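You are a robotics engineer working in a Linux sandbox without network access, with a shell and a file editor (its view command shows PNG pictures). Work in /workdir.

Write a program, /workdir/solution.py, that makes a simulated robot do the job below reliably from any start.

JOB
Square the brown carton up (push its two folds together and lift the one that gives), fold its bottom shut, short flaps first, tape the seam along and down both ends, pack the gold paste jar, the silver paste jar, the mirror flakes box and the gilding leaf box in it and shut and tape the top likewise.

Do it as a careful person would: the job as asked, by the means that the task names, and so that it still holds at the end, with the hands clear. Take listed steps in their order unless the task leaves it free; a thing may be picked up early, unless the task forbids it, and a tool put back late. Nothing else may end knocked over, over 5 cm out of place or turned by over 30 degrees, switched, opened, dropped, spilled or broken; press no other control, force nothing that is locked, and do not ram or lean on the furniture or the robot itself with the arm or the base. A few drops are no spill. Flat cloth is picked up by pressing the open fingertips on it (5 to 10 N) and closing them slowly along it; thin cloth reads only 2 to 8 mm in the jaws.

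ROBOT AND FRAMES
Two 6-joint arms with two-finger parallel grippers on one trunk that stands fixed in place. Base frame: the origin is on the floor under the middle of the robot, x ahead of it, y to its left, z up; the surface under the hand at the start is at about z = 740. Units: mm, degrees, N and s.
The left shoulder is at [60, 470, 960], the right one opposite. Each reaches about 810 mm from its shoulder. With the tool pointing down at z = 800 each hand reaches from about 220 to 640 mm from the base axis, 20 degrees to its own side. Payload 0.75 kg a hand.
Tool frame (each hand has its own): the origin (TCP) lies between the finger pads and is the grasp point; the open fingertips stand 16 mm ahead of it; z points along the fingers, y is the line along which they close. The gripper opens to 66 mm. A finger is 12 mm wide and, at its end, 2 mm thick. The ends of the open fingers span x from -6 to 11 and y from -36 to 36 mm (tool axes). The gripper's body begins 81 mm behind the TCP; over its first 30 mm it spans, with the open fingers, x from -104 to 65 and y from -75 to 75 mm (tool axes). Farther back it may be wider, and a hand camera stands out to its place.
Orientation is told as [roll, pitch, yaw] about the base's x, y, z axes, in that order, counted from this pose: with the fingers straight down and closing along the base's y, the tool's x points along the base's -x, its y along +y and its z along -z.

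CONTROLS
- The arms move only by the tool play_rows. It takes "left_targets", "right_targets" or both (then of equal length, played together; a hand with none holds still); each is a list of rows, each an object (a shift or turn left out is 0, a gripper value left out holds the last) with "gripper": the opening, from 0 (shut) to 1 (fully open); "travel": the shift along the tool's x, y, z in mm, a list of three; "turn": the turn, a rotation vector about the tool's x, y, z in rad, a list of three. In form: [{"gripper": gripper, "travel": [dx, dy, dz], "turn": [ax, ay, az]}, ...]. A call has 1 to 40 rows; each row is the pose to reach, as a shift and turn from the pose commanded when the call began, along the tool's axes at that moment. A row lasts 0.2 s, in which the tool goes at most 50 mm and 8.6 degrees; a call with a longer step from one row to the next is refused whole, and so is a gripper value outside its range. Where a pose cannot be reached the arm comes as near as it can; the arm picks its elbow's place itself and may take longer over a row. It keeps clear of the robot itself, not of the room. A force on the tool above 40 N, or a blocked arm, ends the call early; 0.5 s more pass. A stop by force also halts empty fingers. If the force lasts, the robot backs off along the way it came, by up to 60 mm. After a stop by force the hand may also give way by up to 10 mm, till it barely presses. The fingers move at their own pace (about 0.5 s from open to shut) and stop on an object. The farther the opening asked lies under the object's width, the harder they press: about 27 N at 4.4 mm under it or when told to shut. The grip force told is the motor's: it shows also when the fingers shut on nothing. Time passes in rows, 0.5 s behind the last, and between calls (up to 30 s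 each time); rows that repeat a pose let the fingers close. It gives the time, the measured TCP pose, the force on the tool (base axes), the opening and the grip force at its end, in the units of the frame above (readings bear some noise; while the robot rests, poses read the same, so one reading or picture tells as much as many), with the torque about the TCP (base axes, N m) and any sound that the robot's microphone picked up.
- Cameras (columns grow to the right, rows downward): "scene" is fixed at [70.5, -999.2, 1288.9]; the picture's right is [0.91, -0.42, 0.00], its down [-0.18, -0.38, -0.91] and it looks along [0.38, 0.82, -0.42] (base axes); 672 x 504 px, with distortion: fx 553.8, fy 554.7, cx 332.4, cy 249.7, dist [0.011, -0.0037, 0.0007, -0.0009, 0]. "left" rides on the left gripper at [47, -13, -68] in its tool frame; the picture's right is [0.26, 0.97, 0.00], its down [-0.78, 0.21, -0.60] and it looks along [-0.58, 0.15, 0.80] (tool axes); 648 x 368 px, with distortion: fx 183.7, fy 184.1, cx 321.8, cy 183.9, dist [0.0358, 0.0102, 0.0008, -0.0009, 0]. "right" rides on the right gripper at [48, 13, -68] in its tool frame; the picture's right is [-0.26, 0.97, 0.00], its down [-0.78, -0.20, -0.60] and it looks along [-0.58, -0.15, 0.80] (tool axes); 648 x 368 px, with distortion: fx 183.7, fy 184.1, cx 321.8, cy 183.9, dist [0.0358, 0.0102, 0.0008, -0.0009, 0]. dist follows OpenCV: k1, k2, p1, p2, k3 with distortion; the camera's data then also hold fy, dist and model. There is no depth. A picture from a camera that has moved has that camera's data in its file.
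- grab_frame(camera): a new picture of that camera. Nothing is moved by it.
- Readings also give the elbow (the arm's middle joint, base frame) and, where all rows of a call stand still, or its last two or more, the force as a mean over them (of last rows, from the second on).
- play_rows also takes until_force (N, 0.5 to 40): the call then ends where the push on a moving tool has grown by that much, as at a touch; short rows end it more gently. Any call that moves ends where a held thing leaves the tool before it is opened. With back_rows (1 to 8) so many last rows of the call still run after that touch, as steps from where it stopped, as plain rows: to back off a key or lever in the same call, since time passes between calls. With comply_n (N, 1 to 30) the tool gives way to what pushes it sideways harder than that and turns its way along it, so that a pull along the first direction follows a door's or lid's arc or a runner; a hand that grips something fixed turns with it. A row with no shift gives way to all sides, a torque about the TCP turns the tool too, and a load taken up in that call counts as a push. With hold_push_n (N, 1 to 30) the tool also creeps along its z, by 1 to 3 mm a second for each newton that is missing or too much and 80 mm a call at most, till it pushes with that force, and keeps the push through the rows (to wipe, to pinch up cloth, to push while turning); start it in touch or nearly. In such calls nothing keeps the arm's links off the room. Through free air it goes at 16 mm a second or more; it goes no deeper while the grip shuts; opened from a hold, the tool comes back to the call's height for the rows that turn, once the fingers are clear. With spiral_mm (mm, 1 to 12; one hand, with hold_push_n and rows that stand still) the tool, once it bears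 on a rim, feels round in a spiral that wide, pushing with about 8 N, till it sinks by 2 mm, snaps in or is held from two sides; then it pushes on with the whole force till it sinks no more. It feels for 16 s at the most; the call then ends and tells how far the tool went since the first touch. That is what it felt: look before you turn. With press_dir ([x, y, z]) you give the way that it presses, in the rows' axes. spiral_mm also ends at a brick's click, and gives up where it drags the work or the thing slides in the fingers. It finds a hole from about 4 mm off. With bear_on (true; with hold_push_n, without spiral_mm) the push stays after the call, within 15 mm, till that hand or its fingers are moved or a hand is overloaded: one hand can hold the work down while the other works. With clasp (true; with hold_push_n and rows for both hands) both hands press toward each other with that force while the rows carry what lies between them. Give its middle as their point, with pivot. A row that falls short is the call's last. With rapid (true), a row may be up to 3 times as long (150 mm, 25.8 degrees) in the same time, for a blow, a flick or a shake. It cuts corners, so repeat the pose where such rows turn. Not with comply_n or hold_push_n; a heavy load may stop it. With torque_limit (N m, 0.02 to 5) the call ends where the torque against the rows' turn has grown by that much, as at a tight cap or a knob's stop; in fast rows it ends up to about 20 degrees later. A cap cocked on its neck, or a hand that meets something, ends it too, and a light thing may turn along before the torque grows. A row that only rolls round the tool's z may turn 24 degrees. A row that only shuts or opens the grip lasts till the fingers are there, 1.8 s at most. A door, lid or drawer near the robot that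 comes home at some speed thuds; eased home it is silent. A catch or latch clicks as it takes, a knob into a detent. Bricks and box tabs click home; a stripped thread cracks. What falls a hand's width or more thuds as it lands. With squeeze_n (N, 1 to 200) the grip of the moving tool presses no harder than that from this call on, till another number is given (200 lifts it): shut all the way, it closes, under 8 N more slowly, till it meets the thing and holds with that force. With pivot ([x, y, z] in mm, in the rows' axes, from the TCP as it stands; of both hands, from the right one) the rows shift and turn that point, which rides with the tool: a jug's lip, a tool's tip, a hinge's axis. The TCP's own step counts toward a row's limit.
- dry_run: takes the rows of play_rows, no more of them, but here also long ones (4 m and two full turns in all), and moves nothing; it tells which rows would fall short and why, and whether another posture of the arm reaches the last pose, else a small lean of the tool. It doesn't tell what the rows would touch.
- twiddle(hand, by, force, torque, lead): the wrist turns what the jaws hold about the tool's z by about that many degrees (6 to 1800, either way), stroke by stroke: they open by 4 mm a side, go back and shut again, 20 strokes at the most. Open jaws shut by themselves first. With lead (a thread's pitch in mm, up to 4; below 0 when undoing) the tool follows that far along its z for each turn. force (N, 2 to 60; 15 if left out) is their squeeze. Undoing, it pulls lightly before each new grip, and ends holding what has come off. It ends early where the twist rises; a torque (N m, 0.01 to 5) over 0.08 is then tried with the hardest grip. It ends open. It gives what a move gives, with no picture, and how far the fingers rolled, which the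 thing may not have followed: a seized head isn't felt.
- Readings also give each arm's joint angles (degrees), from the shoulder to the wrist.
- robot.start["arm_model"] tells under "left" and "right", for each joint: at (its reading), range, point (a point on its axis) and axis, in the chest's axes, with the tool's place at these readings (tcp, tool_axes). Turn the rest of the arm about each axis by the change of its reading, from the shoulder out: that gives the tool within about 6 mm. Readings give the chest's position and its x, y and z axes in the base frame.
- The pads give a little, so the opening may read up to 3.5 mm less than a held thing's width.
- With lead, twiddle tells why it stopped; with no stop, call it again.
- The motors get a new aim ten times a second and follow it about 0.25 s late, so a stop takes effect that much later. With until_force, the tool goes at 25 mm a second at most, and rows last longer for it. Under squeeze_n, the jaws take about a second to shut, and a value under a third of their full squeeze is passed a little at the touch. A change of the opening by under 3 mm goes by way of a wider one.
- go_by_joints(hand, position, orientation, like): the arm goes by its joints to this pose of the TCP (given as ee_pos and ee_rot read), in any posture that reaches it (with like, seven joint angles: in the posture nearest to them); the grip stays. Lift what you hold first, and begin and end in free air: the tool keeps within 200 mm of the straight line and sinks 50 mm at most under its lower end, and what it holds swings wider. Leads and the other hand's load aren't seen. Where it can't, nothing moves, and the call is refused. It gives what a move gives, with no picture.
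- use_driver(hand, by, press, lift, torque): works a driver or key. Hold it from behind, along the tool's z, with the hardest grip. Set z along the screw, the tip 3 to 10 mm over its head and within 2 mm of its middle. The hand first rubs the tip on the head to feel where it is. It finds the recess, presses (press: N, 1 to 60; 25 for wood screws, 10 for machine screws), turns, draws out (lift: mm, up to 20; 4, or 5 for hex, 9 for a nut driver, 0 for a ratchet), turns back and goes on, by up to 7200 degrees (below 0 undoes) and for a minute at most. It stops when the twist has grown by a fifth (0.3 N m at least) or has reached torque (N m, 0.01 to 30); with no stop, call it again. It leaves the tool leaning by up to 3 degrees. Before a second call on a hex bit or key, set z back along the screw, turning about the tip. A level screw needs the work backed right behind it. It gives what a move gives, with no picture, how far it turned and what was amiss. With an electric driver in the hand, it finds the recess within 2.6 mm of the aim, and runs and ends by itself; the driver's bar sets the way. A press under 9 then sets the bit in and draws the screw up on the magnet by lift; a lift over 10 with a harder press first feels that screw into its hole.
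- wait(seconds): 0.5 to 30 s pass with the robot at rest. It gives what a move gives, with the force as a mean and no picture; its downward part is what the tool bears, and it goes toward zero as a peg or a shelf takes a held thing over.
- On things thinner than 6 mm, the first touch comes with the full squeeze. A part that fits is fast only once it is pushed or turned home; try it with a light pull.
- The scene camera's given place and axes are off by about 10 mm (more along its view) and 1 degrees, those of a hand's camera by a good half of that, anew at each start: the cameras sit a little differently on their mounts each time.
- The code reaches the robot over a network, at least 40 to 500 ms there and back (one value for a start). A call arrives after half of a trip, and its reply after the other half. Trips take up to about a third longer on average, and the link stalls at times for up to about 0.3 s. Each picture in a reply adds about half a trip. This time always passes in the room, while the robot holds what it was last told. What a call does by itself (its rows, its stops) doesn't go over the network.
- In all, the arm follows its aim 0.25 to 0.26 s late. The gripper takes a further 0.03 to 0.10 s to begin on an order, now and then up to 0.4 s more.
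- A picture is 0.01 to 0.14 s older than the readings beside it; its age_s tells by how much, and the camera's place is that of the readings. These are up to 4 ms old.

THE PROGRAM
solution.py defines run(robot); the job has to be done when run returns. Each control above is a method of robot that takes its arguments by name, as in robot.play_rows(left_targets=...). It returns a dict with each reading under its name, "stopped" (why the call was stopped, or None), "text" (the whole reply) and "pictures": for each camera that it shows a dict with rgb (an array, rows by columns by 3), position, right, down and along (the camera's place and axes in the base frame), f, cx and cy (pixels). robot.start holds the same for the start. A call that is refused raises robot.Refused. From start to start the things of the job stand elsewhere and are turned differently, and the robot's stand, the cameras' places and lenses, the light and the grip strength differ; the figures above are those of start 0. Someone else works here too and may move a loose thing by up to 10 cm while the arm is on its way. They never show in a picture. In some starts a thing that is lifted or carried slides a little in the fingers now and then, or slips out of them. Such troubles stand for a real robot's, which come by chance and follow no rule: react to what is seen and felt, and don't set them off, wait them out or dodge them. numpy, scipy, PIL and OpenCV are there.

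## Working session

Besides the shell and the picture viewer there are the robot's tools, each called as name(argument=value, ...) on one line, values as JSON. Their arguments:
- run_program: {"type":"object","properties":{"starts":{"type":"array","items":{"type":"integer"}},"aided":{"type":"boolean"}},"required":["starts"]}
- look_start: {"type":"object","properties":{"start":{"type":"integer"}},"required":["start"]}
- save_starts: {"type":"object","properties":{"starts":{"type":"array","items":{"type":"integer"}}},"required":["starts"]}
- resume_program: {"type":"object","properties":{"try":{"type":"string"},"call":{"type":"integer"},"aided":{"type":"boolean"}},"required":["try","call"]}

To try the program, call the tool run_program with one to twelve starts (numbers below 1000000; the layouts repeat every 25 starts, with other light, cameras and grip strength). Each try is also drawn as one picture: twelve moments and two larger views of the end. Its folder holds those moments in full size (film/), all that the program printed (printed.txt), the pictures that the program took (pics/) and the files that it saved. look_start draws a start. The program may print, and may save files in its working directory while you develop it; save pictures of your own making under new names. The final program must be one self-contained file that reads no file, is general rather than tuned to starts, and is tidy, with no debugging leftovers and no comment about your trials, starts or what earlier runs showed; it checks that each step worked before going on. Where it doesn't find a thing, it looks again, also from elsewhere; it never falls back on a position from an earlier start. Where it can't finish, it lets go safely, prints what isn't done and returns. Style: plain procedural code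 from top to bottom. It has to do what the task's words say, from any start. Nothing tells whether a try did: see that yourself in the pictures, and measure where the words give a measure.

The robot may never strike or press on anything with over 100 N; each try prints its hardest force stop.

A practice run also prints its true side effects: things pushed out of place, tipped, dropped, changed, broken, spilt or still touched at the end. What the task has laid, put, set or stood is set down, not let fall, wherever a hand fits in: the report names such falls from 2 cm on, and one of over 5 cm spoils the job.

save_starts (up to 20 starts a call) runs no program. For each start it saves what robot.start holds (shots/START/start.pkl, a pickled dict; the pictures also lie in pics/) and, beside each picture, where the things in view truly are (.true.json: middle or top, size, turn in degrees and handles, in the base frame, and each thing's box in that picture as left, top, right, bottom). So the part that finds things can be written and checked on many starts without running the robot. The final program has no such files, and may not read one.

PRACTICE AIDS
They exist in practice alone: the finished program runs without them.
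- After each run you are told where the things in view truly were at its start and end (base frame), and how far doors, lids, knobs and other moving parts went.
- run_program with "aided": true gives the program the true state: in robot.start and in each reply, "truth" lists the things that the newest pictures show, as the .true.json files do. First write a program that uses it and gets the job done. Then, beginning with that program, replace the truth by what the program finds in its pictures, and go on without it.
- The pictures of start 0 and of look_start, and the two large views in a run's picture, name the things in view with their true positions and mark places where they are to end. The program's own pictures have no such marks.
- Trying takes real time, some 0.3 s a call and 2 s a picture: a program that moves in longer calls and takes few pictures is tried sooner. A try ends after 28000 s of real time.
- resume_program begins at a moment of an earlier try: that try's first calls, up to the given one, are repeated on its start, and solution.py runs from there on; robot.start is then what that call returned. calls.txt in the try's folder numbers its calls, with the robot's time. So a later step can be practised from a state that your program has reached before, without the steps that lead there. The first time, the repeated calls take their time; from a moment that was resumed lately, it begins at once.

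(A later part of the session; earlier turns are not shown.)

```bash
cd /workdir/dev && cat box.py
```

```text
FINGERS = np.array([(x * (5.5 + 22.5 * t) - 3.5 * t, y * (2 + 26 * t), -61 * t) for t in np.linspace(0, 1, 31) for x in (-1, 1) for y in (-1, 1)])


def rim(at=None):
    """The middle of the standing carton's upper rim, and its axes: x along the seam, away from the robot."""
    at = S["at"] if at is None else at
    return vec(at[0], at[1], TABLE + (161.8 if S["stance"] == "on its flaps" else 92.8)), rot(Z, at[2])


def on_flap(hinge, out, R, angle, radius, gap):
    """Shut fingers on the outside of a flap that is bent by angle, and the push that it takes there; in the rim's axes."""
    c, s = cs(angle)
    along, normal, points = Z * c - out * s, out * c + Z * s, FINGERS @ R.T
    lift = 1 + gap - (points @ normal)[points @ along + radius <= FLAP].min()
    return tip(hinge + radius * along + lift * normal, R), -normal * ramp(angle, 10, 90)


def short_flap(hand, angle, gap=0):
    tilt = (2, np.interp(angle, [0, 90, 130], [-38, -30, -21]), 50) if hand == "left" else (26, -8, 67)
    return on_flap(vec(101.7 * SIDE[hand], 13 if hand == "left" else 42, -3.9), SIDE[hand] * X, slant(np.eye(3), *tilt), angle, 38 + gap, gap)


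def long_flap(hand, angle, gap=0):
    u = np.interp(angle, [55, 70], [35, 20]) if hand == "right" else -20
    return on_flap(vec(u, -71.7 * SIDE[hand], 0), -SIDE[hand] * Y, slant(np.eye(3), 45 * SIDE[hand], -10, 90 * SIDE[hand]),
                   angle, np.interp(angle, [-40, -15, 55], [50, 62, 48]), gap)


def at_flaps(flap, hands, angle, gap=0, lift=0, aside=0):
    return {h: compose(rim(), nudge(flap(h, angle, gap)[0], vec(0, -SIDE[h] * aside, lift, 0, 0, 0))) for h in hands}


def fold(flap, hands, a, b, force=0, step=7):
    angles = np.linspace(a, b, abs(b - a) // step + 2)[1:]
    play({h: solve(h, [compose(rim(), flap(h, angle)[0]) for angle in angles]) for h in hands},
         push={h: force * rim()[1] @ flap(h, b)[1] for h in hands})


def pause(seconds):
    S["last"] = S["robot"].wait(seconds=seconds)


def lift_off(hands, mm):
    move({h: up(aim(h), mm) for h in hands}, push={h: 0 * Z for h in hands})


def clasp(at, angle, gap=0, lift=0):
    """The open hands on the long walls of the carton, which is turned end over end by angle from standing bottom up."""
    T = rot(Y, angle)
    low = min((T @ vec(x, 0, z))[2] for x in (-104, 104) for z in (-92, 73.3))
    c, s = cs(np.interp(angle, [0, 180], [22, -37]))
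    return {h: compose((vec(at[0], at[1], TABLE - low + lift), rot(Z, at[2])),
                       tip(-SIDE[h] * (73.4 + gap + 5.5 * abs(s)) * Y, T @ frame(vec(0, SIDE[h] * c, -s), -SIDE[h] * X))) for h in BOTH}


def squeeze(at, force):
    return {h: force * SIDE[h] * rot(Z, at[2])[:, 1] for h in BOTH}


def take_carton(angle, force):
    approach_carton(lambda: clasp(S["at"], angle, 40, 40), OPEN)
    move(clasp(S["at"], angle, 10))
    settle(*BOTH)
    move(clasp(S["at"], angle), mm=3)
    hold(BOTH, 3, push=squeeze(S["at"], force))


def leave_carton(angle):
    move(clasp(WORK, angle, 20), mm=5, push=squeeze(WORK, 0))
    move(clasp(WORK, angle, 60, 130))
    find_carton()


def bring_back():
    """Slide the standing carton to the work place if it has strayed."""
    angle = 180 * (S["stance"] == "upright")
    for _ in range(2):
        if np.linalg.norm(S["at"][:2] - WORK[:2]) > 20 or abs(S["at"][2] - WORK[2]) > 11:
            make_room(WORK_ZONE + [zone(S["at"], -118, 118, 88)], [])
            take_carton(angle, 4 + len(S["packed"]) * 1.5)
            move(clasp(WORK, angle), mm=6, deg=2, push=squeeze(WORK, 4 + len(S["packed"]) * 1.5))
            set_carton(S["stance"], np.r_[WORK, S["at"][3:]])
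            leave_carton(angle)


def raise_long():
    """Bring the splayed long flaps upright again, out of the hands' way."""
    angle = int(S["at"][6:].min())
    approach_carton(lambda: at_flaps(long_flap, BOTH, angle, 0, 70, 45), SHUT)
    move(at_flaps(long_flap, BOTH, angle, 0, 0, 45))
    move(at_flaps(long_flap, BOTH, angle), mm=8)
    fold(long_flap, BOTH, angle, 15)
    fold(long_flap, BOTH, 15, -30, 0, 12)
    lift_off(BOTH, 70)
    set_bends(0, -6)
    find_carton()


def fold_short():
    """Fold both short flaps well past level, since they spring back."""
    approach_carton(lambda: at_flaps(short_flap, BOTH, -8, 14, 15, 45), SHUT)
    move(at_flaps(short_flap, BOTH, -8, 4), mm=15)
    fold(short_flap, BOTH, -8, 80, 4)
    fold(short_flap, BOTH, 80, 130, 6)
    pause(3)
    fold(short_flap, BOTH, 130, 55, 0, 12)
    lift_off(BOTH, 65)
    set_bends(75, S["at"][6:].mean())
    find_carton()
    if S["at"][4:6].min() < 55:
        raise Trouble("the short flaps didn't fold")


def crease_short(end):
    """In the empty carton: pinch a short flap toward its wall, so that it stays level by itself."""
    def pinch(z):
        return {"right": compose(rim(), tip(vec(90.4 * end, 46, z - 3.9), slant(np.eye(3), 29, 0, 90)))}
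    approach_carton(lambda: {"left": REST["left"], **pinch(45)}, {"right": 0.7})
    settle("right", within=2.5)
    move(pinch(-40), mm=9)
    jaws("right", 0.39)
    pause(2)
    jaws("right", 0.6)
    move(pinch(45), mm=12)


def hold_short_and_fold_long():
    """In the full carton: hold the short flaps down while the first long flap folds over them, then fold the second."""
    def holder(z):
        return {"left": compose(rim(), tip(vec(0, 25, z - 3.9), slant(np.eye(3), -8, 0, 90)))}
    approach_carton(lambda: {**at_flaps(long_flap, ["right"], -25, 10, 50), **holder(95)}, {"left": 1, "right": 0})
    move({**at_flaps(long_flap, ["right"], -25, 6), **holder(40)}, mm=20)
    settle("left")
    move(holder(-15), mm=5, push={"left": -3 * Z})
    fold(long_flap, ["right"], -25, 62, 5)
    move(holder(30), mm=12, push={"left": 0 * Z})
    move(holder(95))
    fold(long_flap, ["right"], 62, 70, 5)
    set_carton(S["stance"], np.r_[S["at"][:4], 88, 88, 70, S["at"][7]])
    travel(at_flaps(long_flap, ["left"], -25, 16, 50), SHUT)
    move(at_flaps(long_flap, ["left"], -25, 12))
    fold(long_flap, ["left"], -25, 70, 4)


def shut_flaps():
    if S["at"][6:].min() < -25:
        raise_long()
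    bring_back()
    still_open = S["at"][6:].max() < 30
    if still_open:
        fold_short()
    if still_open and S["packed"]:
        hold_short_and_fold_long()
    else:
        if still_open:
            for end in 1, -1:
                crease_short(end)
            set_bends(88, 0)
            find_carton()
        approach_carton(lambda: at_flaps(long_flap, BOTH, -12, 10, 50), SHUT)
        move(at_flaps(long_flap, BOTH, -12, 4), mm=20)
        fold(long_flap, BOTH, -12, 70, 5)
    fold(long_flap, BOTH, 70, 90, 11, 4)
    pause(5)
    proud = max(tool(h)[0][2] - aim(h)[0][2] for h in BOTH)
    fold(long_flap, BOTH, 90, 25, 0, 10)
    lift_off(BOTH, 50)
    set_bends(88, 45)
    find_carton()
    if proud > 10 or S["at"][6:].min() < 30:
        raise Trouble("the flaps didn't fold down")


GUN_HOLD = tip(GUN_GRIP - 24 * Z, frame(vec(cs(39)[1], 0, -cs(39)[0]), -Y))
GUN_HELD = compose(inverse(GUN_HOLD), compose((GUN_GRIP - 24 * Z, rot(Y, 8)), (24 * Z - GUN_GRIP, np.eye(3))))


def gun_in_hand(shift, turn):
    """The gun's pose in the tool's frame, sagging under its weight, if it has slid and turned so much in the fingers."""
    R = rot(turn, 1)
    return compose(GUN_HELD, (GUN_GRIP + shift - R @ GUN_GRIP, R))


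def check_gun(*cameras):
    """See how the gun sits in the fingers, from the roll, the roller and the tape between them."""
    def shape(x):
        G = compose(hand, gun_in_hand(x[:3], x[3:]))
        band = G[0] + np.array([(*end, z) for end in ((70, 51), (149, -43)) for z in (-24, 24)]) @ G[1].T
        return [gun_parts(G)[1], ("roll", drum(block(G, ROLLER, (11, 11, 24)))), ("roll", band), ("other", gun_parts(G)[0][1])]
    views, hand = [dict(view, held=dict.fromkeys(SIDE, NOTHING)) for view in look(*cameras)], tool("right")
    x, share = max((fit(shape, vec(0, 0, z, 0, 0, 0), vec(5, 2, 5, 2, 3, 3), views, 7) for z in (0, -28)), key=lambda f: f[1] + f[0][2] / 200)
    if share > 0.4 and np.linalg.norm(x[:3]) > 18:
        S["slid"] = x[:3]
        raise Trouble("the tape gun has slid in the fingers")
    return (share > 0.4) * (x[:3] + (rot(x[3:], 1) - np.eye(3)) @ (ROLLER - GUN_GRIP)) * (1, 0, 1)


def gun_grasp(at):
    """The hand on the gun's handle; a little askew where the wrist needs it, which the jaws put right by turning the gun."""
    for skew in 0, 4, -4, 8, -8, 12, -12:
        pose = compose(gun_on_table(at), tip(GUN_GRIP - 24 * Z, rot(Z, skew) @ GUN_HOLD[1]))
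        path = trace("right", [up(pose, z) for z in range(0, 61, 10)])
        if path and ease(path) > 4:
            return pose
    raise Trouble("I can't reach the tape gun")


def take_gun():
    for _ in range(4):
        before = S["gun"]
        travel({"right": up(gun_grasp(before), 62)}, {"right": 0.8})
        S["gun"] = find("tape gun", before, fit_gun, spot_gun, look("right"))
        pose = gun_grasp(S["gun"])
        if steps(aim("right"), up(pose, 62), 10, 6) < 1:
            break
    else:
        raise Trouble("I can't get at the tape gun")
    move({"right": up(pose, 48)})
    settle("right", within=3)
    move({"right": up(pose, 10)}, mm=15)
    settle("right")
    move({"right": pose}, mm=4)
    settle("right")
    if not 17 < jaws("right", 0) < 27:
        jaws("right", 0.8)
        raise Trouble("I didn't get hold of the tape gun")
    S.setdefault("gun's place", S["gun"])
    S["holds"]["right"], S["slid"] = "gun", np.zeros(3)
    p, R = GUN_HELD
    S["load"]["right"], S["point"]["right"] = (0.45, p + 20 * R[:, 0]), p + R @ ROLLER
    S["held"]["right"] = np.array([np.r_[p + R @ vec(x, y, 0), r] for x, y, r in ((-135, -17, 22), (36, 8, 58), (125, -40, 36))])
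    move({"right": up(pose, 50)}, mm=7)
    check_gun("right", "scene")


def put_gun_back():
    at = S["gun's place"]
    pose = nudge(gun_grasp(at), np.r_[-rot(Z, at[2]) @ S["slid"], 0, 0, 0])
    if width("right") > 12:
        travel({"right": up(pose, 55)})
        move({"right": up(pose, 35)}, mm=8)
        S["load"]["right"] = 0.2, S["load"]["right"][1]
        move({"right": pose}, mm=5)
        S["gun"] = at
    S["load"]["right"], S["holds"]["right"], S["held"]["right"] = (0.0, np.zeros(3)), None, NOTHING
    S["point"]["right"] = np.zeros(3)
    jaws("right", 0.8)
    lift_off(["right"], 62)
    S["gun"] = find("tape gun", S["gun"], fit_gun, spot_gun, look("right"))


def roller_at(x, z, pitch, slack=0, aside=0):
    """The right hand's goal that puts the gun's roller at x along the seam and z over it. pitch is the gun's, and slack
    is how far it has turned in the fingers under the push."""
    c, s = cs(pitch)
    R = rot(Z, -x / 60) @ np.column_stack([vec(-c, 0, s), vec(-s, 0, -c), -Y])
    gun = vec(x, -aside, z + BOARD) - R @ ROLLER, R
    return {"right": compose(rim(), compose(gun, inverse(gun_in_hand(S["slid"], slack * Z))))}


def heard(sound):
    return sound in str(S["last"].get("heard"))


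def holding(spot, z):
    """The left hand's goal on the shut flaps: open across the seam, or shut beside it."""
    if spot == "across":
        return {"left": compose(rim(), tip(vec(-30, 0, z + BOARD), frame(vec(cs(50)[1], 0, -cs(50)[0]), Y), (9, 0, 16)))}
    return {"left": tip(rim()[0] + rim()[1] @ vec(0, 58, z + BOARD), frame(vec(0, -cs(62)[1], -cs(62)[0]), X), (9, 0, 16))}


def roll(x, z, pitch, slack, along=0, down=0, mm=5):
    """Roll on with this push, which the left hand meets. Tells whether tape was heard to take."""
    F = rim()[1]
    move({"left": aim("left"), **roller_at(x, z, pitch, slack)}, mm=mm, deg=3,
         push={"left": F @ vec(-0.7 * along, 0, -22), "right": F @ vec(along, 0, -down)})
    if heard("snap") and z > -10:
        raise Trouble("the tape tore off early")
    return heard("rip")


def press_on_wall(x, z0, z1, pitch):
    """Roll a stretch of an end wall, harder each time, until the tape takes. Gives the push."""
    end = np.sign(x)
    for along in -end * vec(8, 9.5, 11):
        roll(x, z0, pitch, 6 * end, -2 * end, mm=4)
        if roll(x, z0, pitch, 6 * end, along) | roll(x, z1, pitch, 6 * end, along):
            return along
    raise Trouble("the tape didn't stick to the carton's end")


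def lay_tape():
    """The left hand holds the flaps down while the gun rolls up the far end, along the seam and down the near end, and cuts.
    The gun's side plate would catch on the near wall's edge, so the roller passes that at a distance."""
    approach_carton(lambda: {**holding("across", 85), **roller_at(90, 60, -108, aside=100)}, {"left": 1})
    settle("left")
    move(holding("across", 2), mm=6, push={"left": -8 * Z})
    move(holding("across", -1), mm=1, push={"left": -22 * Z})
    roll(95, 40, -108, 0, mm=15)
    S["slid"] = check_gun(*BOTH)
    roll(128, 25, -108, 0, mm=12)
    roll(130, -44, -98, 0, mm=12)
    along = press_on_wall(114, -44, -14, -103)
    roll(114, -3, -103, 6, along)
    roll(108, 16, -104, 5, -3, mm=3)
    roll(78, 16, -105, 2)
    roll(74, 11, -105, 2, down=10, mm=2)
    roll(38, 11, -105, 3, down=10)
    move(holding("across", 40), mm=10, push={"left": 0 * Z})
    set_bends(90, 90)
    travel(holding("beside", 35), {"left": 0})
    x, share = fit_carton(S["stance"], S["at"], look(*BOTH, "scene"))
    if share > 0.4:
        set_carton(S["stance"], np.r_[x[:4], S["at"][4:]])
    move(holding("beside", -1), mm=4, push={"left": -22 * Z})
    if not roll(-76, 11, -105, 3, down=10, mm=6):
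        raise Trouble("the tape didn't stick to the seam")
    roll(-86, 11, -140, 6, down=9, mm=10)
    roll(-98, 11, -140, 6, down=8)
    roll(-102, 14, -140, 0)
    roll(-128, 10, -145, 0)
    roll(-130, -17, -149, 0)
    roll(-120, -17, -149, 0)
    press_on_wall(-115, -16, -37, -145)
    for pitch in -135, -128, -120, -112, -104:
        move(roller_at(-116 - 0.3 * max(0, pitch + 132), -33, pitch, -6), mm=10, deg=3, push={"right": 6 * rim()[1][:, 0]})
        if heard("snap"):
            break
    else:
        raise Trouble("the tape wasn't cut")
    move({"left": aim("left"), **roller_at(-145, -33, -125, -3)}, mm=8, push={"left": -10 * Z, "right": 0 * Z})
    move(roller_at(-140, 60, -100))
    lift_off(["left"], 40)
    travel({"left": REST["left"]})
    S["slid"] = S["slid"] * X


def tape_seam():
    if S.get("taped") != S["stance"]:
        bring_back()
        take_gun()
        lay_tape()
        S["taped"] = S["stance"]
        put_gun_back()
    find_carton()
    if S["at"][6:].min() < 72:
        S["taped"] = None
        raise Trouble("the tape doesn't hold the flaps")
    if steps(gun_on_table(S["gun"]), gun_on_table(S["gun's place"]), 30, 20) > 1:
        take_gun()
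        put_gun_back()


def turn_over():
    """Clasp the long walls between the open hands and turn the carton end over end onto its taped bottom."""
    def turned(angle):
        place = start[:2] + (WORK[:2] - start[:2]) * ramp(angle, 0, 120)
        return clasp(np.r_[place, np.interp(angle, [0, 70, 140, 180], [start[2], -8, -8, WORK[2]])], angle, 0, 42)
    if S["stance"] == "upright":
        return
    take_carton(0, 12)
    start, end = S["at"], np.r_[WORK, 90, 0, 0, 0, 0]
    S["maybe"] = [("upright", end), ("on its flaps", start)]
    move(turned(0), mm=5)
    play({h: solve(h, [turned(a)[h] for a in range(0, 181, 4)]) for h in BOTH}, push=squeeze(WORK, 12))
    move(clasp(WORK, 180), mm=3)
    set_carton("upright", end)
    leave_carton(180)
    if S["stance"] != "upright":
        raise Trouble("the carton didn't turn over")


def splay():
    """Bend the long top flaps outward, so that the hands get in."""
    def flaps(angle, lift=0):
        c, s = cs(angle)
        return {h: compose(rim(), tip(vec(0, -SIDE[h] * (70 + 48 * s), 48 * c + lift), slant(np.eye(3), 15 * SIDE[h], 0, 0), (3.5, 33 * SIDE[h], 16)))
                for h in BOTH}
    if S["at"][6:].min() > -25:
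        bring_back()
    approach_carton(lambda: flaps(-25, 60), OPEN)
    move(flaps(-25), mm=15)
    play({h: solve(h, [flaps(a)[h] for a in range(-19, 101, 7)]) for h in BOTH})
    pause(2)
    play({h: solve(h, [flaps(a)[h] for a in range(88, 39, -12)]) for h in BOTH})
    lift_off(BOTH, 90)
    set_bends(0, -54)
    find_carton()
    if S["at"][6:].max() > -35:
        raise Trouble("the top flaps don't stay open")


def pack(name):
    """Set an item in the middle of the carton and push it to its end: the jars side by side at the near end, the boxes beyond."""
    def plan():
        bring_in_reach(name)
        if not any(grasps(name, S["items"][name], things(name), True)) and parking(name, WORK_ZONE, []):
            put_aside(name, WORK_ZONE, [])
        for upright in True, False:
            for way in grasps(name, S["items"][name], things(name), upright):
                return way, None
        raise Trouble(f"I can't get at the {name}")

    def inside(u, z):
        hand, w, lean = S["packed"][name]
        return {hand: compose((rim()[0] * (1, 1, 0), rim()[1]), tip(vec(u, w * (z < 100), TABLE + ITEMS[name][2] - 9 + z),
                                                                    slant(np.eye(3), SIDE[hand] * (lean if z < 100 else 18), 0, 90 * SIDE[hand])))}
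    end = -1 if "jar" in name else int(name != list(ITEMS)[-1])
    if name in S["items"]:
        hand, _ = take_item(name, plan)
        w, lean = (15, 14) if "box" in name else (36, 18)
        if "jar" in name and any(other != name and place[1] * SIDE[hand] > 0 for other, place in S["packed"].items()):
            w, lean = -21, np.interp(stretch(hand, rim()[0]), [575, 640], [0, 20])
        S["packed"][name] = hand, w * SIDE[hand], lean
        travel(inside(0, 165))
        settle(hand, within=3)
        move(inside(0, 25), mm=20)
        settle(hand, within=2.5)
        move(inside(19 * end, 22), mm=8)
        let_go(hand, inside(19 * end, 0)[hand])
        move(inside(19 * end, 28), mm=12)
    else:
        hand = S["packed"][name][0]
        travel({OTHER[hand]: REST[OTHER[hand]], **inside(0, 165)})
        move(inside(0, 30), mm=20)
    if end:
        move(inside(-18 * end, 28), mm=15, grip={hand: 0})
        move(inside(-18 * end, 0), mm=12)
        move(inside(18 * end, 0), mm=6)
        move(inside(3 * end, 0))
        for opening in 0.6, 0.8, 1, 0.5:
            jaws(hand, opening)
    move(inside(0, 30))
    move(inside(0, 165))
    find_carton()


STEPS = [("look the table over", survey), ("square the carton up", square_up), ("stand it bottom up", stand_up),
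         ("fold the bottom shut", shut_flaps), ("tape the bottom", tape_seam), ("turn it over", turn_over), ("open the top", splay),
         *[("pack the " + name, partial(pack, name)) for name in ITEMS], ("fold the top shut", shut_flaps), ("tape the top", tape_seam)]
```

```bash
cd /workdir/dev && cat mock2.py; cat dbg2.py
```

```text
"""kinematic dry run of the whole job with ideal vision: mock2.py [starts]"""
import os; os.environ['OMP_NUM_THREADS']=os.environ['OPENBLAS_NUM_THREADS']='1'
import sys,pickle,time,traceback,copy,glob
from multiprocessing import Pool
for f in 'arm cam room see go items flat box'.split(): exec(compile(open(f'/workdir/dev/{f}.py').read(),f'/workdir/dev/{f}.py','exec'))
np.set_printoptions(precision=0,suppress=True,linewidth=200)
W={int(k.split('start')[1])%25:w for f in sorted(glob.glob('/workdir/v/w*.pkl')) for k,w in pickle.load(open(f,'rb')).items()}
for f in sorted(glob.glob('/workdir/runs/*/states.pkl')):
    if int(f.split('/')[3][:3])>43:
        for k,st in pickle.load(open(f,'rb')).values():
            if k==1: W[int(f.split('start')[1].split('/')[0])%25]={**{k:st[k] for k in('room','clutter','gun','items','offset','base','mount')},'flat':st['at'][:3]}
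OUT=[]; where=lambda:'>'.join(f'{f.name}' for f in traceback.extract_stack() if f.filename[-7:] in('flat.py','tems.py','/box.py') or f.name in('travel','look_at'))[-40:]+':%d'%[f.lineno for f in traceback.extract_stack() if f.filename[-7:] in('flat.py','tems.py','/box.py')][-1]
class M:
    def __init__(s,n): s.start=pickle.load(open(f'/workdir/shots/{n}/start.pkl','rb')); s.r=dict(s.start,stopped=None,heard='rip snap'); s.n=0; s.pics=0
    def done(s):
        for h in S['aim']:
            q=S['aim'][h]-S['offset'][h]; p,R=fk(h,q); s.r[h+'_joint angles']=list(np.insert(q,2,0))
            s.r[h+'_ee_pos']=list(p); s.r[h+'_ee_rot']=list(Rot.from_matrix(R@DOWN).as_euler('xyz',degrees=True))
        return dict(s.r)
    def play_rows(s,**k):
        w=where(); s.n+=1
        for h in SIDE:
            q=np.delete(s.r[h+'_joint angles'],2); jump=0
            for row in k.get(h+'_targets',[]):
                q1=ik(h,compose(S['sent'][h],(np.array(row['travel']),rot(np.degrees(row['turn']),1))),q)
                if q1 is None: OUT.append(f'unreach {h} {w}'); break
                if row is not k[h+'_targets'][0]: jump=max(jump,np.abs(q1-q).max())
                q=q1
                if row['gripper'] or not S['holds'][h]: s.r[h+'_gripper_width']=max(66*row['gripper'],48 if 'take_item' in w else 21 if 'take_gun' in w else 3 if 'stand_up' in w else 0)
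            if jump>24: OUT.append(f'jump{jump:.0f} {h} {w}')
        s.r['time_s']+=.8+.2*max(len(k.get(h+'_targets',[])) for h in SIDE); return s.done()
    def go_by_joints(s,**k): return s.done()
    def wait(s,seconds): s.r['time_s']+=seconds; return s.done()
def look(*n): S['robot'].pics+=len(n); return [0]
def fit_carton(s,x,v,wide=1): return x,1
def check_gun(*c): return 0*Z
def fit_item(n,at,v): return at,1
def heard(s): return s=='rip' or 'roll' not in where()
def find(what,at,*a): return at
play0=play
def play(paths,*a,**k):
    w=where(); full={h:paths.get(h,[S['aim'][h]]) for h in SIDE}; g=arm_gap(full,30)
    if g<5: OUT.append(f'arms{g:.0f} {w}')
    for h,p in paths.items():
        op=66*S['grip'][h]; c=clearance(h,p,[STAND],op)
        if c<8: OUT.append(f'stand{c:.0f} {h} {w}')
        c=clearance(h,p,things(),op) if 'travel' in w else clearance(h,p,things('carton'),op,12) if 'item' not in w and 'aside' not in w else 99
        if c<4: OUT.append(f'near{c:.0f} {h} {w}')
        q=np.array(p); e=min((q-Q_MIN).min(),(Q_MAX-q).min())
        if q[:,2].min()<(44 if S['load'][h][0] else 28): OUT.append(f'elbow{q[:,2].min():.0f} {h} {w}')
        if e<2: OUT.append(f'limit{e:.0f} {h} {w}')
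    if os.environ.get('V') and os.environ['V'] in w: OUT.append(f'\n{w} '+str({h[0]:(len(p),p[-1]) for h,p in paths.items()}).replace('array',''))
    play0(paths,*a,**k)
for nm in('put_aside','slide_flat','raise_fold','drag'):
    def mk(nm,f):
        def g(*a):
            b=copy.deepcopy(S['items']); f(*a); OUT.append(f"[{a[0][:3]} {S['home'][0][0] if nm!='drag' else 'DRAG'} {b[a[0]][:2]}>{S['items'][a[0]][:2]}]" if nm in('put_aside','drag') else f"[{nm[:5]} {S['at'][:3]}]")
        return g
    globals()[nm]=mk(nm,globals()[nm])
def job(n):
    OUT.clear(); t=time.time(); m=M(n); begin(m); S.update(copy.deepcopy(W[n])); set_carton('lying',np.r_[W[n]['flat'],2.2])
    for h,p in SURVEY.items(): resync(h); S['aim'][h]=joints_for(h,(vec(*p[-1][:3]),slant(np.eye(3),*p[-1][3:]))); S['sent'][h]=command(h,S['aim'][h],0*Z)
    S['last']=m.done()
    try:
        for name,f in STEPS[1:]: f()
    except Trouble as e: OUT.append(f'TROUBLE {name}: {e} '+str([(f.name,f.lineno) for f in traceback.extract_tb(e.__traceback__)][1:5]))
    except Exception: OUT.append(traceback.format_exc()[-600:])
    return f"L{n} cpu{time.time()-t:.0f} sim{m.r['time_s']:.0f} calls{m.n} pics{m.pics}",list(dict.fromkeys(OUT))
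if __name__=='__main__':
    seen=set(); import re; key=lambda x:x if x[0] in '[T' else re.sub(r'^([a-z]+)-?\d+',r'\1',x)
    for h,o in Pool(2).imap(job,[int(a) for a in sys.argv[1:]] or sorted(W)):
        print(h,'; '.join(x for x in o if key(x) not in seen).replace('.',''),flush=True); seen|=set(map(key,o))


import pickle, time, sys, traceback, copy
np.set_printoptions(precision=1, suppress=True, linewidth=250)
OUT=open('out.txt','w'); TR=open('trace.txt','w'); NC=[0]; STATES={}; TRUE={}; FITS=open('fits.pkl','wb')
I=lambda v:'['+' '.join('%d'%round(x) for x in v)+']'
def P(*a): print(*a,file=OUT,flush=True); print('>>',*a,file=TR,flush=True)
def state(): return copy.deepcopy({k:v for k,v in S.items() if k not in('robot','last')})
def where():
    fs=[f for f in traceback.extract_stack() if f.name in TOP]; return '>'.join(f.name[:4] for f in fs[:-1])+''.join(f'>{f.name}:{f.lineno}' for f in fs[-1:])
TOP='survey take_item put_aside slide_flat raise_fold stand_up shut_flaps crease_short fold_short raise_long hold_short_and_fold_long take_gun put_gun_back tape_seam turn_over splay pack get_clear find_carton find bring_back lay_tape'.split()
def gauge(p,yaw=0):
    g=S.get('gauge',(0*Z,np.eye(3))); return np.r_[g[0]+g[1]@vec(*p),yaw+turn_of(g[1])[2]]
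def cpose(T):
    a=None
    for n,f in(('left wall',0),('right wall',0),('back wall',1)):
        if n in T: a=180-T[n]['now'] if f else T[n]['now']
    if a is None: return
    c,s=cs(a); A=[];B=[]
    mid={'left':vec(-100-1.7*s,0,1.7*c),'right':vec(100+1.7*s,0,-1.7*c),'front':vec(-70*c,0,-70*s-1.7),'back':vec(70*c,0,70*s+1.7)}
    for w,m in mid.items():
        n='brown carton' if w=='front' else w+' wall'
        if n in T: A.append(m);B.append(T[n]['centre'])
        for e,k in(('top',1),('bottom',-1)):
            n=f'{w} {e} flap'
            if n in T: A.append(m+Y*k*(45.5 if w in('front','back') else 41.6)); B.append(T[n]['pivot'])
    if len(A)<4: return
    A=np.array(A);B=np.array(B); R=Rot.align_vectors(B-B.mean(0),A-A.mean(0))[0].as_matrix()
    return B.mean(0)-R@A.mean(0),R,a
def ctrue():
    c=cpose(TRUE)
    if not c: return np.zeros(6)
    p,R,a=c; lie=abs(R[2,2])>.7
    g=gauge(p-lie*70*cs(a)[0]*R[:,0],np.degrees(np.arctan2(R[1,0],R[0,0])))
    return vec(g[0],g[1],g[3] if lie else wrap(g[3],180),a if lie or R[2,1]>0 else 180-a,p[2]-740,np.degrees(np.arccos(min(1,abs(R[2,2 if lie else 1])))))
def tstr():
    T=TRUE; s='C'+I(ctrue())
    for e in('bottom','top'): s+=' '+e[0].upper()+':'+','.join(f"{T[f'{w} {e} flap']['now']:.0f}" if f'{w} {e} flap' in T else '' for w in('left','right','front','back'))
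    return s
def true_at(n):
    t=TRUE.get(n); return gauge(t['centre'],t['yaw'])[[0,1,3]] if t else np.full(3,9999)
def gstr():
    t=TRUE.get('red tape gun')
    if t is None: return ''
    G0=compose(tool('right'),GUN_HELD); c=gauge(t['centre'])[:3]; hd=gauge(t['handles'][0])[:3]
    def res(x):
        R=rot(x,1)@G0[1]; hz=np.abs(R[2])@vec(*t['size'])
        return np.r_[c+R@vec(-93,-17,0)-hd,1.5*(np.degrees(np.arccos(R[2,2]))-t['tilt']),hz-np.ptp(t['foot_top_z']),.02*x]
    G=c,rot(least_squares(res,np.zeros(3)).x,1)@G0[1]; d=compose(inverse(G0),G); o,F=rim(ctrue() if ctrue().any() else None)
    return f" gun{I(d[0]+d[1]@GUN_GRIP-GUN_GRIP)}{I(turn_of(d[1]))} roller{I((G[0]+G[1]@ROLLER-o-BOARD*Z)@F)}"
def istr():
    o,F=rim(ctrue()); return ' '.join(f"{n[:3]}{I((gauge(TRUE[n]['centre'])[:3]-o)@F)}t{TRUE[n]['tilt']}" for n in ITEMS if n in TRUE and n not in S['items'])
class Spy:
    def __init__(s,r): s.r=r; s.start=r.start; s.Refused=r.Refused
    def __getattr__(s,n):
        def f(**k):
            x=getattr(s.r,n)(**k); NC[0]+=1
            if n!='grab_frame': TRUE.clear()
            TRUE.update({t['name'].replace('brown carton ', ''): t for t in x.get('truth',[])})
            if x.get('stopped'): P(f'#{NC[0]} STOPPED',where(),x['stopped'][:160])
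            if x.get('heard') and x['heard'].replace('rip','').strip(', '): P(f'#{NC[0]} heard',where(),x['heard'])
            if n=='grab_frame': cv2.imwrite(f"s{NC[0]:03d}_{k['camera']}.jpg",x['pictures'][k['camera']]['rgb'][...,::-1])
            elif len(S['aim'])==2:
                S['last']=x; t=f"#{NC[0]} {x['time_s']:.0f}s {where()} "
                for h in SIDE:
                    if h+'_targets' in k or n=='wait': t+=f"{h[0].upper()}{I(tool(h)[0])}e{I(tool(h)[0]-aim(h)[0])}F{I(x[h+'_contact_force'])}w{width(h):.1f}{'g%d'%x[h+'_grasp_force'] if 'take_gun' in t else ''} q{true_joints(h)[2]:.0f} "
                    if np.abs(true_joints(h)-S['aim'][h]).max()>12 and len(k.get(h+'_targets',[]))<40: P(f'#{NC[0]} JOINTS',where(),h,I(true_joints(h)),I(S['aim'][h]))
                print(t+tstr()+(gstr() if S['holds']['right']=='gun' else '')+' '+(istr() if 'pack' in t or 'take_item' in t or 'put_aside' in t else ''),x.get('heard') or '',file=TR,flush=True)
            return x
        return f
def spy(name,after):
    f=globals()[name]
    def g(*a,**k):
        r=f(*a,**k); after(r,*a,**k); return r
    globals()[name]=g
SAVED={}
def dump(kind,args,views,r,true):
    for v in views:
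        if 'id' not in v: v['id']=len(SAVED); SAVED[v['id']]=1; pickle.dump(('view',{k:x for k,x in v.items() if k=='rgb' or not(isinstance(x,np.ndarray) and x.size>999) and k!='balls'}),FITS)
    st=state()
    for k in('room','clutter'):
        if k in st: st[k]=np.uint8(np.minimum(st[k],255))
    pickle.dump((kind,dict(args=args,views=[v['id'] for v in views],S=st,r=r,true=true,where=where(),n=NC[0],T=dict(TRUE))),FITS); FITS.flush()
def after_cal(r,views):
    t=ctrue(); R=rot(Z,r[0][2]-t[2])
    if t.any(): S['gauge']=(vec(*r[0][:2],0)-R@vec(*t[:2],0),R)
    P('calibrated',r[0]-t[:3],round(r[1],2)); dump('cal',(),views,r,t)
def after_carton(r,stance,x,views,wide=1):
    t=ctrue(); P(f"  #{NC[0]} fit {where()} w{wide} {I(r[0])} sh{r[1]:.2f} err{r[0][:4]-t[:4] if t.any() else ''} {tstr()[tstr().index('B:'):] if len(x)>4 else ''}"); dump('carton',(stance,x,wide),views,r,t)
def after_item(r,name,at,views):
    if 'spot_item' in [f.name for f in traceback.extract_stack()]: return
    e=r[0]-true_at(name); e[2]=wrap(e[2],180)*('box' in name); P(f"  #{NC[0]} {name[:3]} {where()} {I(r[0])} moved{I(r[0]-at)} sh{r[1]:.2f} err{I(e)}"); dump('item',(name,at),views,r,true_at(name))
def after_gun(r,at,views): P(f"  #{NC[0]} gun {I(r[0])} moved{I(r[0]-at)} sh{r[1]:.2f} err{r[0]-true_at('red tape gun')}"); dump('gun',(at,),views,r,true_at('red tape gun'))
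spy('calibrate',after_cal); spy('fit_carton',after_carton); spy('fit_item',after_item); spy('fit_gun',after_gun); spy('spot_item',lambda r,n,v:after_item(r,n,r[0],v))
spy('check_gun',lambda r,*c:P(f'  #{NC[0]} slid',I(S['slid']),gstr()))
def after_fit(r,shape,x0,sigma,views,*a):
    if 'check_gun' in shape.__qualname__ and not x0.any(): P(f'  #{NC[0]} slid fit',I(r[0]),round(r[1],2)); dump('held',(),views,r,gstr())
spy('fit',after_fit)
class Halt(BaseException): pass
def traced(k,name,f):
    def g():
        STATES[NC[0]]=(k,state()); pickle.dump(STATES,open('states.pkl','wb')); P(f"== #{NC[0]} {S['last']['time_s']:.0f}s {name} {tstr()}",istr() if k>7 else '')
        if k>LAST: raise Halt
        try: f()
        except Exception as e:
            P('TROUBLE',repr(e),[(f.name,f.lineno) for f in traceback.extract_tb(e.__traceback__)][1:7])
            if not RETRY: raise Halt
            raise
    return name,g
STEPS=[traced(k,*s) for k,s in enumerate(STEPS)]
run0=run
def run(robot):
    global STEPS,resync,begin
    t=time.time()
    if robot.start['time_s']>1:
        import glob,re
        c=[(f,int(n)) for f in glob.glob('/workdir/runs/0[4-9]*/out.txt')+glob.glob('/workdir/runs/1*/out.txt') for n,s in re.findall(r'== #(\d+) (\d+)s',open(f).read()) if abs(int(s)-robot.start['time_s'])<3]
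        c=[(pickle.load(open(f.replace('out.txt','states.pkl'),'rb'))[n],n,f) for f,n in sorted(c)]
        (k,st),NC[0],f=min(c,key=lambda c:sum(np.linalg.norm(fk(h,c[0][1]['aim'][h]-c[0][1]['offset'][h])[0]-robot.start[h+'_ee_pos']) for h in SIDE))
        P('resumed',f); STEPS=STEPS[k:]; r0=resync; n=[0]
        def begin(r): S.update(packed={},maybe=[],point={h:0*Z for h in SIDE}); S.update(st,robot=r,last=r.start)
        def resync(h):
            n[0]+=1
            if n[0]>2: r0(h)
    if 'experiment' in globals(): STEPS=[traced(0,'exp',experiment),traced(999,'end',None)]
    try: run0(Spy(robot))
    except Halt: print('halt')
    except Exception: P(traceback.format_exc()); print('EXC')
    if INSPECT and not any(S['holds'].values()):
        o,F=rim(); travel(REST,OPEN)
        for u,w,hd in (150,-70,145),(-160,-30,10): travel({'right':(o+F@vec(u,w,25),slant(F,0,0,hd))}); cv2.imwrite(f'end{u}.png',look('right')[0]['rgb'][...,::-1])
    P('END',tstr(),istr() if len(S.get('at',()))>4 else '',"real",round(time.time()-t),"calls",NC[0],'sim',S['last']['time_s'])
```

```bash
cd /workdir/dev && cat flat.py
```

```text
def on_flat(at, u, v, z):
    return vec(at[0], at[1], TABLE) + rot(Z, at[2]) @ vec(u, v, z)


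def at_fold(hand, at, u, z):
    """A fingertip set like a chisel against the flat's fold; the right jaws stay a little open to take the fold between them."""
    c, s = cs(55)
    R = rot(Z, at[2]) @ frame(vec(-SIDE[hand] * c, 0, -s), SIDE[hand] * Z)
    return tip(on_flat(at, u, 0, z), R, (3.5, -2 if hand == "left" else 7.2, 16))


def on_arc(at, angle, radius=140):
    return at_fold("right", at, 100 + radius * cs(angle)[0], BOARD + radius * cs(angle)[1])


def stand_up_path(at):
    """Poses of the right hand that pinches the squared carton's upper bottom flap and stands it at the work place."""
    start = compose(lying(*at), (vec(70 * cs(at[3])[0], -73, -102), np.eye(3)))[0]
    end, poses = on_flat(WORK, 0, -71.7, 219), []
    for t in np.linspace(0, 1, 31):
        k = ramp(t, 0.12, 0.88)
        pitch = 18 + 72 * ramp(t, 0.12, 0.7)
        c, s = cs(pitch)
        p = start + (end - start) * k - 40 * np.sin(np.pi * k) * Y
        p[2] = TABLE + np.interp(t, [0, 0.12, 0.88, 1], [-51, 42, 42, 0]) + 219 * s + 146 * c
        poses.append((p, rot(Z, at[2] + (WORK[2] - 180 - at[2]) * k) @ frame(vec(0, c, -s), -vec(0, s, c))))
    return poses


def squaring_zone(at):
    return [zone(at, -145, 250, 125), zone(at, -240, 380, 42)]


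def flat_gap(at):
    """How far the flat carton lying here is from the tape gun and the other things that have to stay put."""
    rim = np.array([on_flat(at, u, v, 0) for u in np.linspace(-100, 241, 9) for v in np.linspace(-117, 117, 7 if u in (-100, 241) else 2)])
    return min(lookup(S["clutter"], cell_of(rim)).min(), plan_gap(rim, gun_boxes(gun_on_table(S["gun"]))).min())


def can_square(at, spare):
    """Whether the flat can be squared and stood up where it lies, with this much to spare."""
    feet = np.array([on_flat(at, u, v, 0) for u in (-115, 255) for v in (-40, 40)])
    if lookup(S["room"], cell_of(feet)).min() < 10 + spare:
        return False
    moves = [("left", [at_fold("left", at, u, z) for u, z in ((-95, 2), (-150, 70), (-220, 170))]),
             ("right", [on_arc(at, a, 150 - a / 14) for a in range(0, 141, 20)]), ("right", stand_up_path(np.r_[at[:3], 87]))]
    for hand, poses in moves:
        path = trace(hand, poses)
        if not path or ease(path) < 4 + spare / 3 or clearance(hand, path[:4], gun_boxes(gun_on_table(S["gun"])) + [STAND], 10) < 4 + spare:
            return False
    return True


def slide(start, end, lag):
    """The flat's places on its way from start to end, turning about its middle once it has gone a share lag of the way."""
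    a, b, turn = on_flat(start, 70, 0, 0), on_flat(end, 70, 0, 0), np.clip(wrap(end[2] - start[2]), -125, 125)
    places = []
    for t in np.linspace(0, 1, 9):
        yaw = start[2] + turn * ramp(t, lag, 1)
        places.append(np.r_[(a + (b - a) * ramp(t, 0, 1 - lag))[:2] - 70 * vec(*cs(yaw)), yaw])
    return places


def pressing(hand, places, u, v):
    """Poses of the shut fingers that press on this spot of the flat all along its way, or None."""
    points = np.array([on_flat(at, u, v, 9) for at in places])
    lean = np.interp(stretch(hand, points).max(), [300, 520, 600, 700], [0, 15, 20, 46])
    poses = [tip(p, slant(rot(Z, bearing(hand, points[4])), 0, -lean, 0)) for p in points]
    path = trace(hand, [up(poses[0], 60)] + poses + [up(poses[-1], 60)])
    if path and ease(path) > 3 and lookup(S["room"], cell_of(points)).min() > 20 and clearance(hand, path[1::2], [STAND], 0) > 15:
        return poses, path


def pressing_both(places):
    """The best pair of such poses for both hands, or None."""
    spots = [(u, v) for u in (-70, -20, 20, 70, 120, 170, 210) for v in (-85, 0, 85)]
    ways = {h: {s: way for s in spots for way in [pressing(h, places, *s)] if way} for h in BOTH}
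    pairs = [(min(ease(a[1]), ease(b[1]), 15) + min(np.hypot(i[0] - j[0], i[1] - j[1]), 240) / 15 - abs(i[1] + j[1]) / 40, a, b)
             for i, a in ways["left"].items() for j, b in ways["right"].items() if np.hypot(i[0] - j[0], i[1] - j[1]) > 140]
    pairs.sort(key=lambda pair: -pair[0])
    return next(({"left": a[0], "right": b[0]} for _, a, b in pairs if arm_gap({"left": a[1], "right": b[1]}, 0) > 20), None)


def plan_slide():
    """The shortest slide toward a place where the flat can be squared. Turning it takes both hands; where the left
    can't reach it yet, the right brings it over without turning it."""
    def clear(places):
        return min(map(flat_gap, places)) > min(flat_gap(at), 18) - give
    at = S["at"][:3]
    ends = [vec(x, y, yaw) for x in range(370, 480, 20) for y in range(-200, 81, 20) for yaw in (-104, -90, -78)]
    ends.sort(key=lambda e: np.linalg.norm(e[:2] - at[:2]) + 2 * abs(wrap(e[2] - at[2])) + 100 * len(in_the_way(squaring_zone(e))))
    for give in 3, 12, 25:
        for end in (e for e in ends if can_square(e, 12)):
            for places in slide(at, end, 0), slide(at, end, 0.5):
                poses = clear(places) and pressing_both(places)
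                if poses:
                    return places, poses
            over = slide(at, places[4], 0)
            way = clear(places) and pressing("right", over, 98, 0)
            if way and (can_square(over[-1], 12) or pressing_both(slide(over[-1], end, 0))):
                return over, {"right": way[0]}
    raise Trouble("there is no room to square the carton")


def slide_flat(places, poses):
    make_room([zone(at, -110, 250, 125) for at in places], squaring_zone(places[-1]) + WORK_ZONE)
    before = S["at"]
    approach_carton(lambda: {**REST, **{h: up(p[0], 60) for h, p in poses.items()}}, {h: 0 for h in poses})
    if not same_place(before, S["at"]):
        return
    move({h: up(p[0], 10) for h, p in poses.items()}, mm=15)
    move({h: p[0] for h, p in poses.items()}, mm=3, push={h: -8 * Z for h in poses})
    n = int(max(steps(a, b, 10, 4) for p in poses.values() for a, b in zip(p, p[1:]))) + 1
    play({h: solve(h, [between(a, b, (i + 1) / n) for a, b in zip(p, p[1:]) for i in range(n)]) for h, p in poses.items()})
    set_carton("lying", np.r_[places[-1], 2.2])
    move({h: up(p[-1], 15) for h, p in poses.items()}, mm=6, push={h: 0 * Z for h in poses})
    move({h: up(p[-1], 60) for h, p in poses.items()})


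def raise_fold():
    """Push the two folds together, lift the right one over in an arc until the creases give, and ease it back."""
    def tips(left, right):
        return {"left": at_fold("left", at, *left), "right": at_fold("right", at, *right)}

    def arc(a, b, push):
        play({"right": solve("right", [on_arc(at, t) for t in np.linspace(a, b, abs(b - a) // 3 + 2)[1:]]), "left": [S["aim"]["left"]]}, push=push)
    wall = int(S["at"][3])
    approach_carton(lambda: {"left": at_fold("left", S["at"], -112, 70), "right": up(on_arc(S["at"], wall - 4, 155), 65)}, {"left": 0, "right": 0.16})
    at = S["at"][:3]
    u = rot(Z, at[2])[:, 0]
    move({"left": at_fold("left", at, -108, 8), "right": at_fold("right", at, 247, 14) if wall < 15 else on_arc(at, wall - 8, 156)}, mm=12)
    settle(*BOTH)
    move({"left": at_fold("left", at, -107, 0)}, mm=2, push={"left": -3 * Z})
    low = 2 + tool("left")[0][2] - aim("left")[0][2]
    if wall < 15:
        move(tips((-107, low), (246, 8.5)), mm=2, push={"left": 0 * Z, "right": -2 * Z})
        move(tips((-96, low), (246, 8.5)), mm=3, push={"left": 2 * u})
        at = at + 5 * u
        for force, z in (10, 8.5), (18, 9), (24, 22):
            move(tips((-100, low), (240, z)), mm=1.5, push={"left": force * u - 3 * Z, "right": -force * u - 2 * (z < 9) * Z})
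    else:
        move({"left": at_fold("left", at, -102, low), "right": on_arc(at, wall - 2)}, mm=4, push={"left": 0 * Z, "right": -4 * (u + Z)})
    for a, b, force in (8, 20, 18), (20, 70, 12):
        across = force * unit(on_flat(at, -100, 0, 3) - on_arc(at, b)[0])
        if wall < b:
            arc(max(a, wall), b, {"right": across, "left": -(across @ u) * u - 3 * Z})
    arc(max(70, wall), 80, {"right": -4 * u - 10 * Z, "left": 0 * Z})
    move({"left": at_fold("left", at, -150, 70)})
    move({"left": at_fold("left", at, -220, 170)})
    arc(80, 110, {"right": -9 * Z})
    arc(110, 136, {"right": u - 8 * Z})
    hold(["right"], 10)
    arc(136, 105, {"right": -5 * Z})
    arc(105, 86, {"right": -2 * Z})
    set_carton("lying", np.r_[at + 5 * u, 87])
    move({"right": on_arc(at, 75, 185)}, mm=7, push={"right": 0 * Z})


def square_up():
    for k in range(7):
        if k:
            find_carton()
        if abs(S["at"][3] - 90) < 12:
            return
        if not can_square(S["at"], 0):
            slide_flat(*plan_slide())
        else:
            make_room(squaring_zone(S["at"]), WORK_ZONE)
            raise_fold()
    raise Trouble("the carton won't stay square")


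def stand_up():
    def before():
        return tip(*stand_up_path(S["at"])[0], (0, 0, 48))
    if S["stance"] != "lying":
        return
    make_room(WORK_ZONE, [])
    approach_carton(lambda: {"left": REST["left"], "right": up(before(), 50)}, {"right": 0.9})
    poses, wall = stand_up_path(S["at"]), S["at"][3]
    move({"right": before()}, mm=20)
    move({"right": poses[0]}, mm=10)
    if not 1 < jaws("right", 0) < 9:
        jaws("right", 0.9)
        move({"right": before()})
        raise Trouble("I didn't get hold of the carton's flap")
    S["holds"]["right"] = "carton"
    try:
        play({"right": solve("right", [between(a, b, t) for a, b in zip(poses, poses[1:]) for t in (0.5, 1)])})
    finally:
        p, R = aim("right")
        grip = np.r_[p[:2], wrap(np.degrees(np.arctan2(R[1, 0], R[0, 0])) + 140) - 140]
        set_carton("on its flaps", np.r_[on_flat(grip, 0, -71.7, 0)[:2], grip[2] + 180, wall, 0, 0, 0, 0])
        S["maybe"] = [("lying", np.r_[on_flat(grip, 0, v, 0)[:2], grip[2], wall]) for v in (100, 20, -60, -140)]
        S["holds"]["right"] = None
        jaws("right", 0.7)
    move({"right": up(poses[-1], 60)})
    find_carton()
    if S["stance"] == "lying":
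        raise Trouble("the carton didn't stay standing")
```

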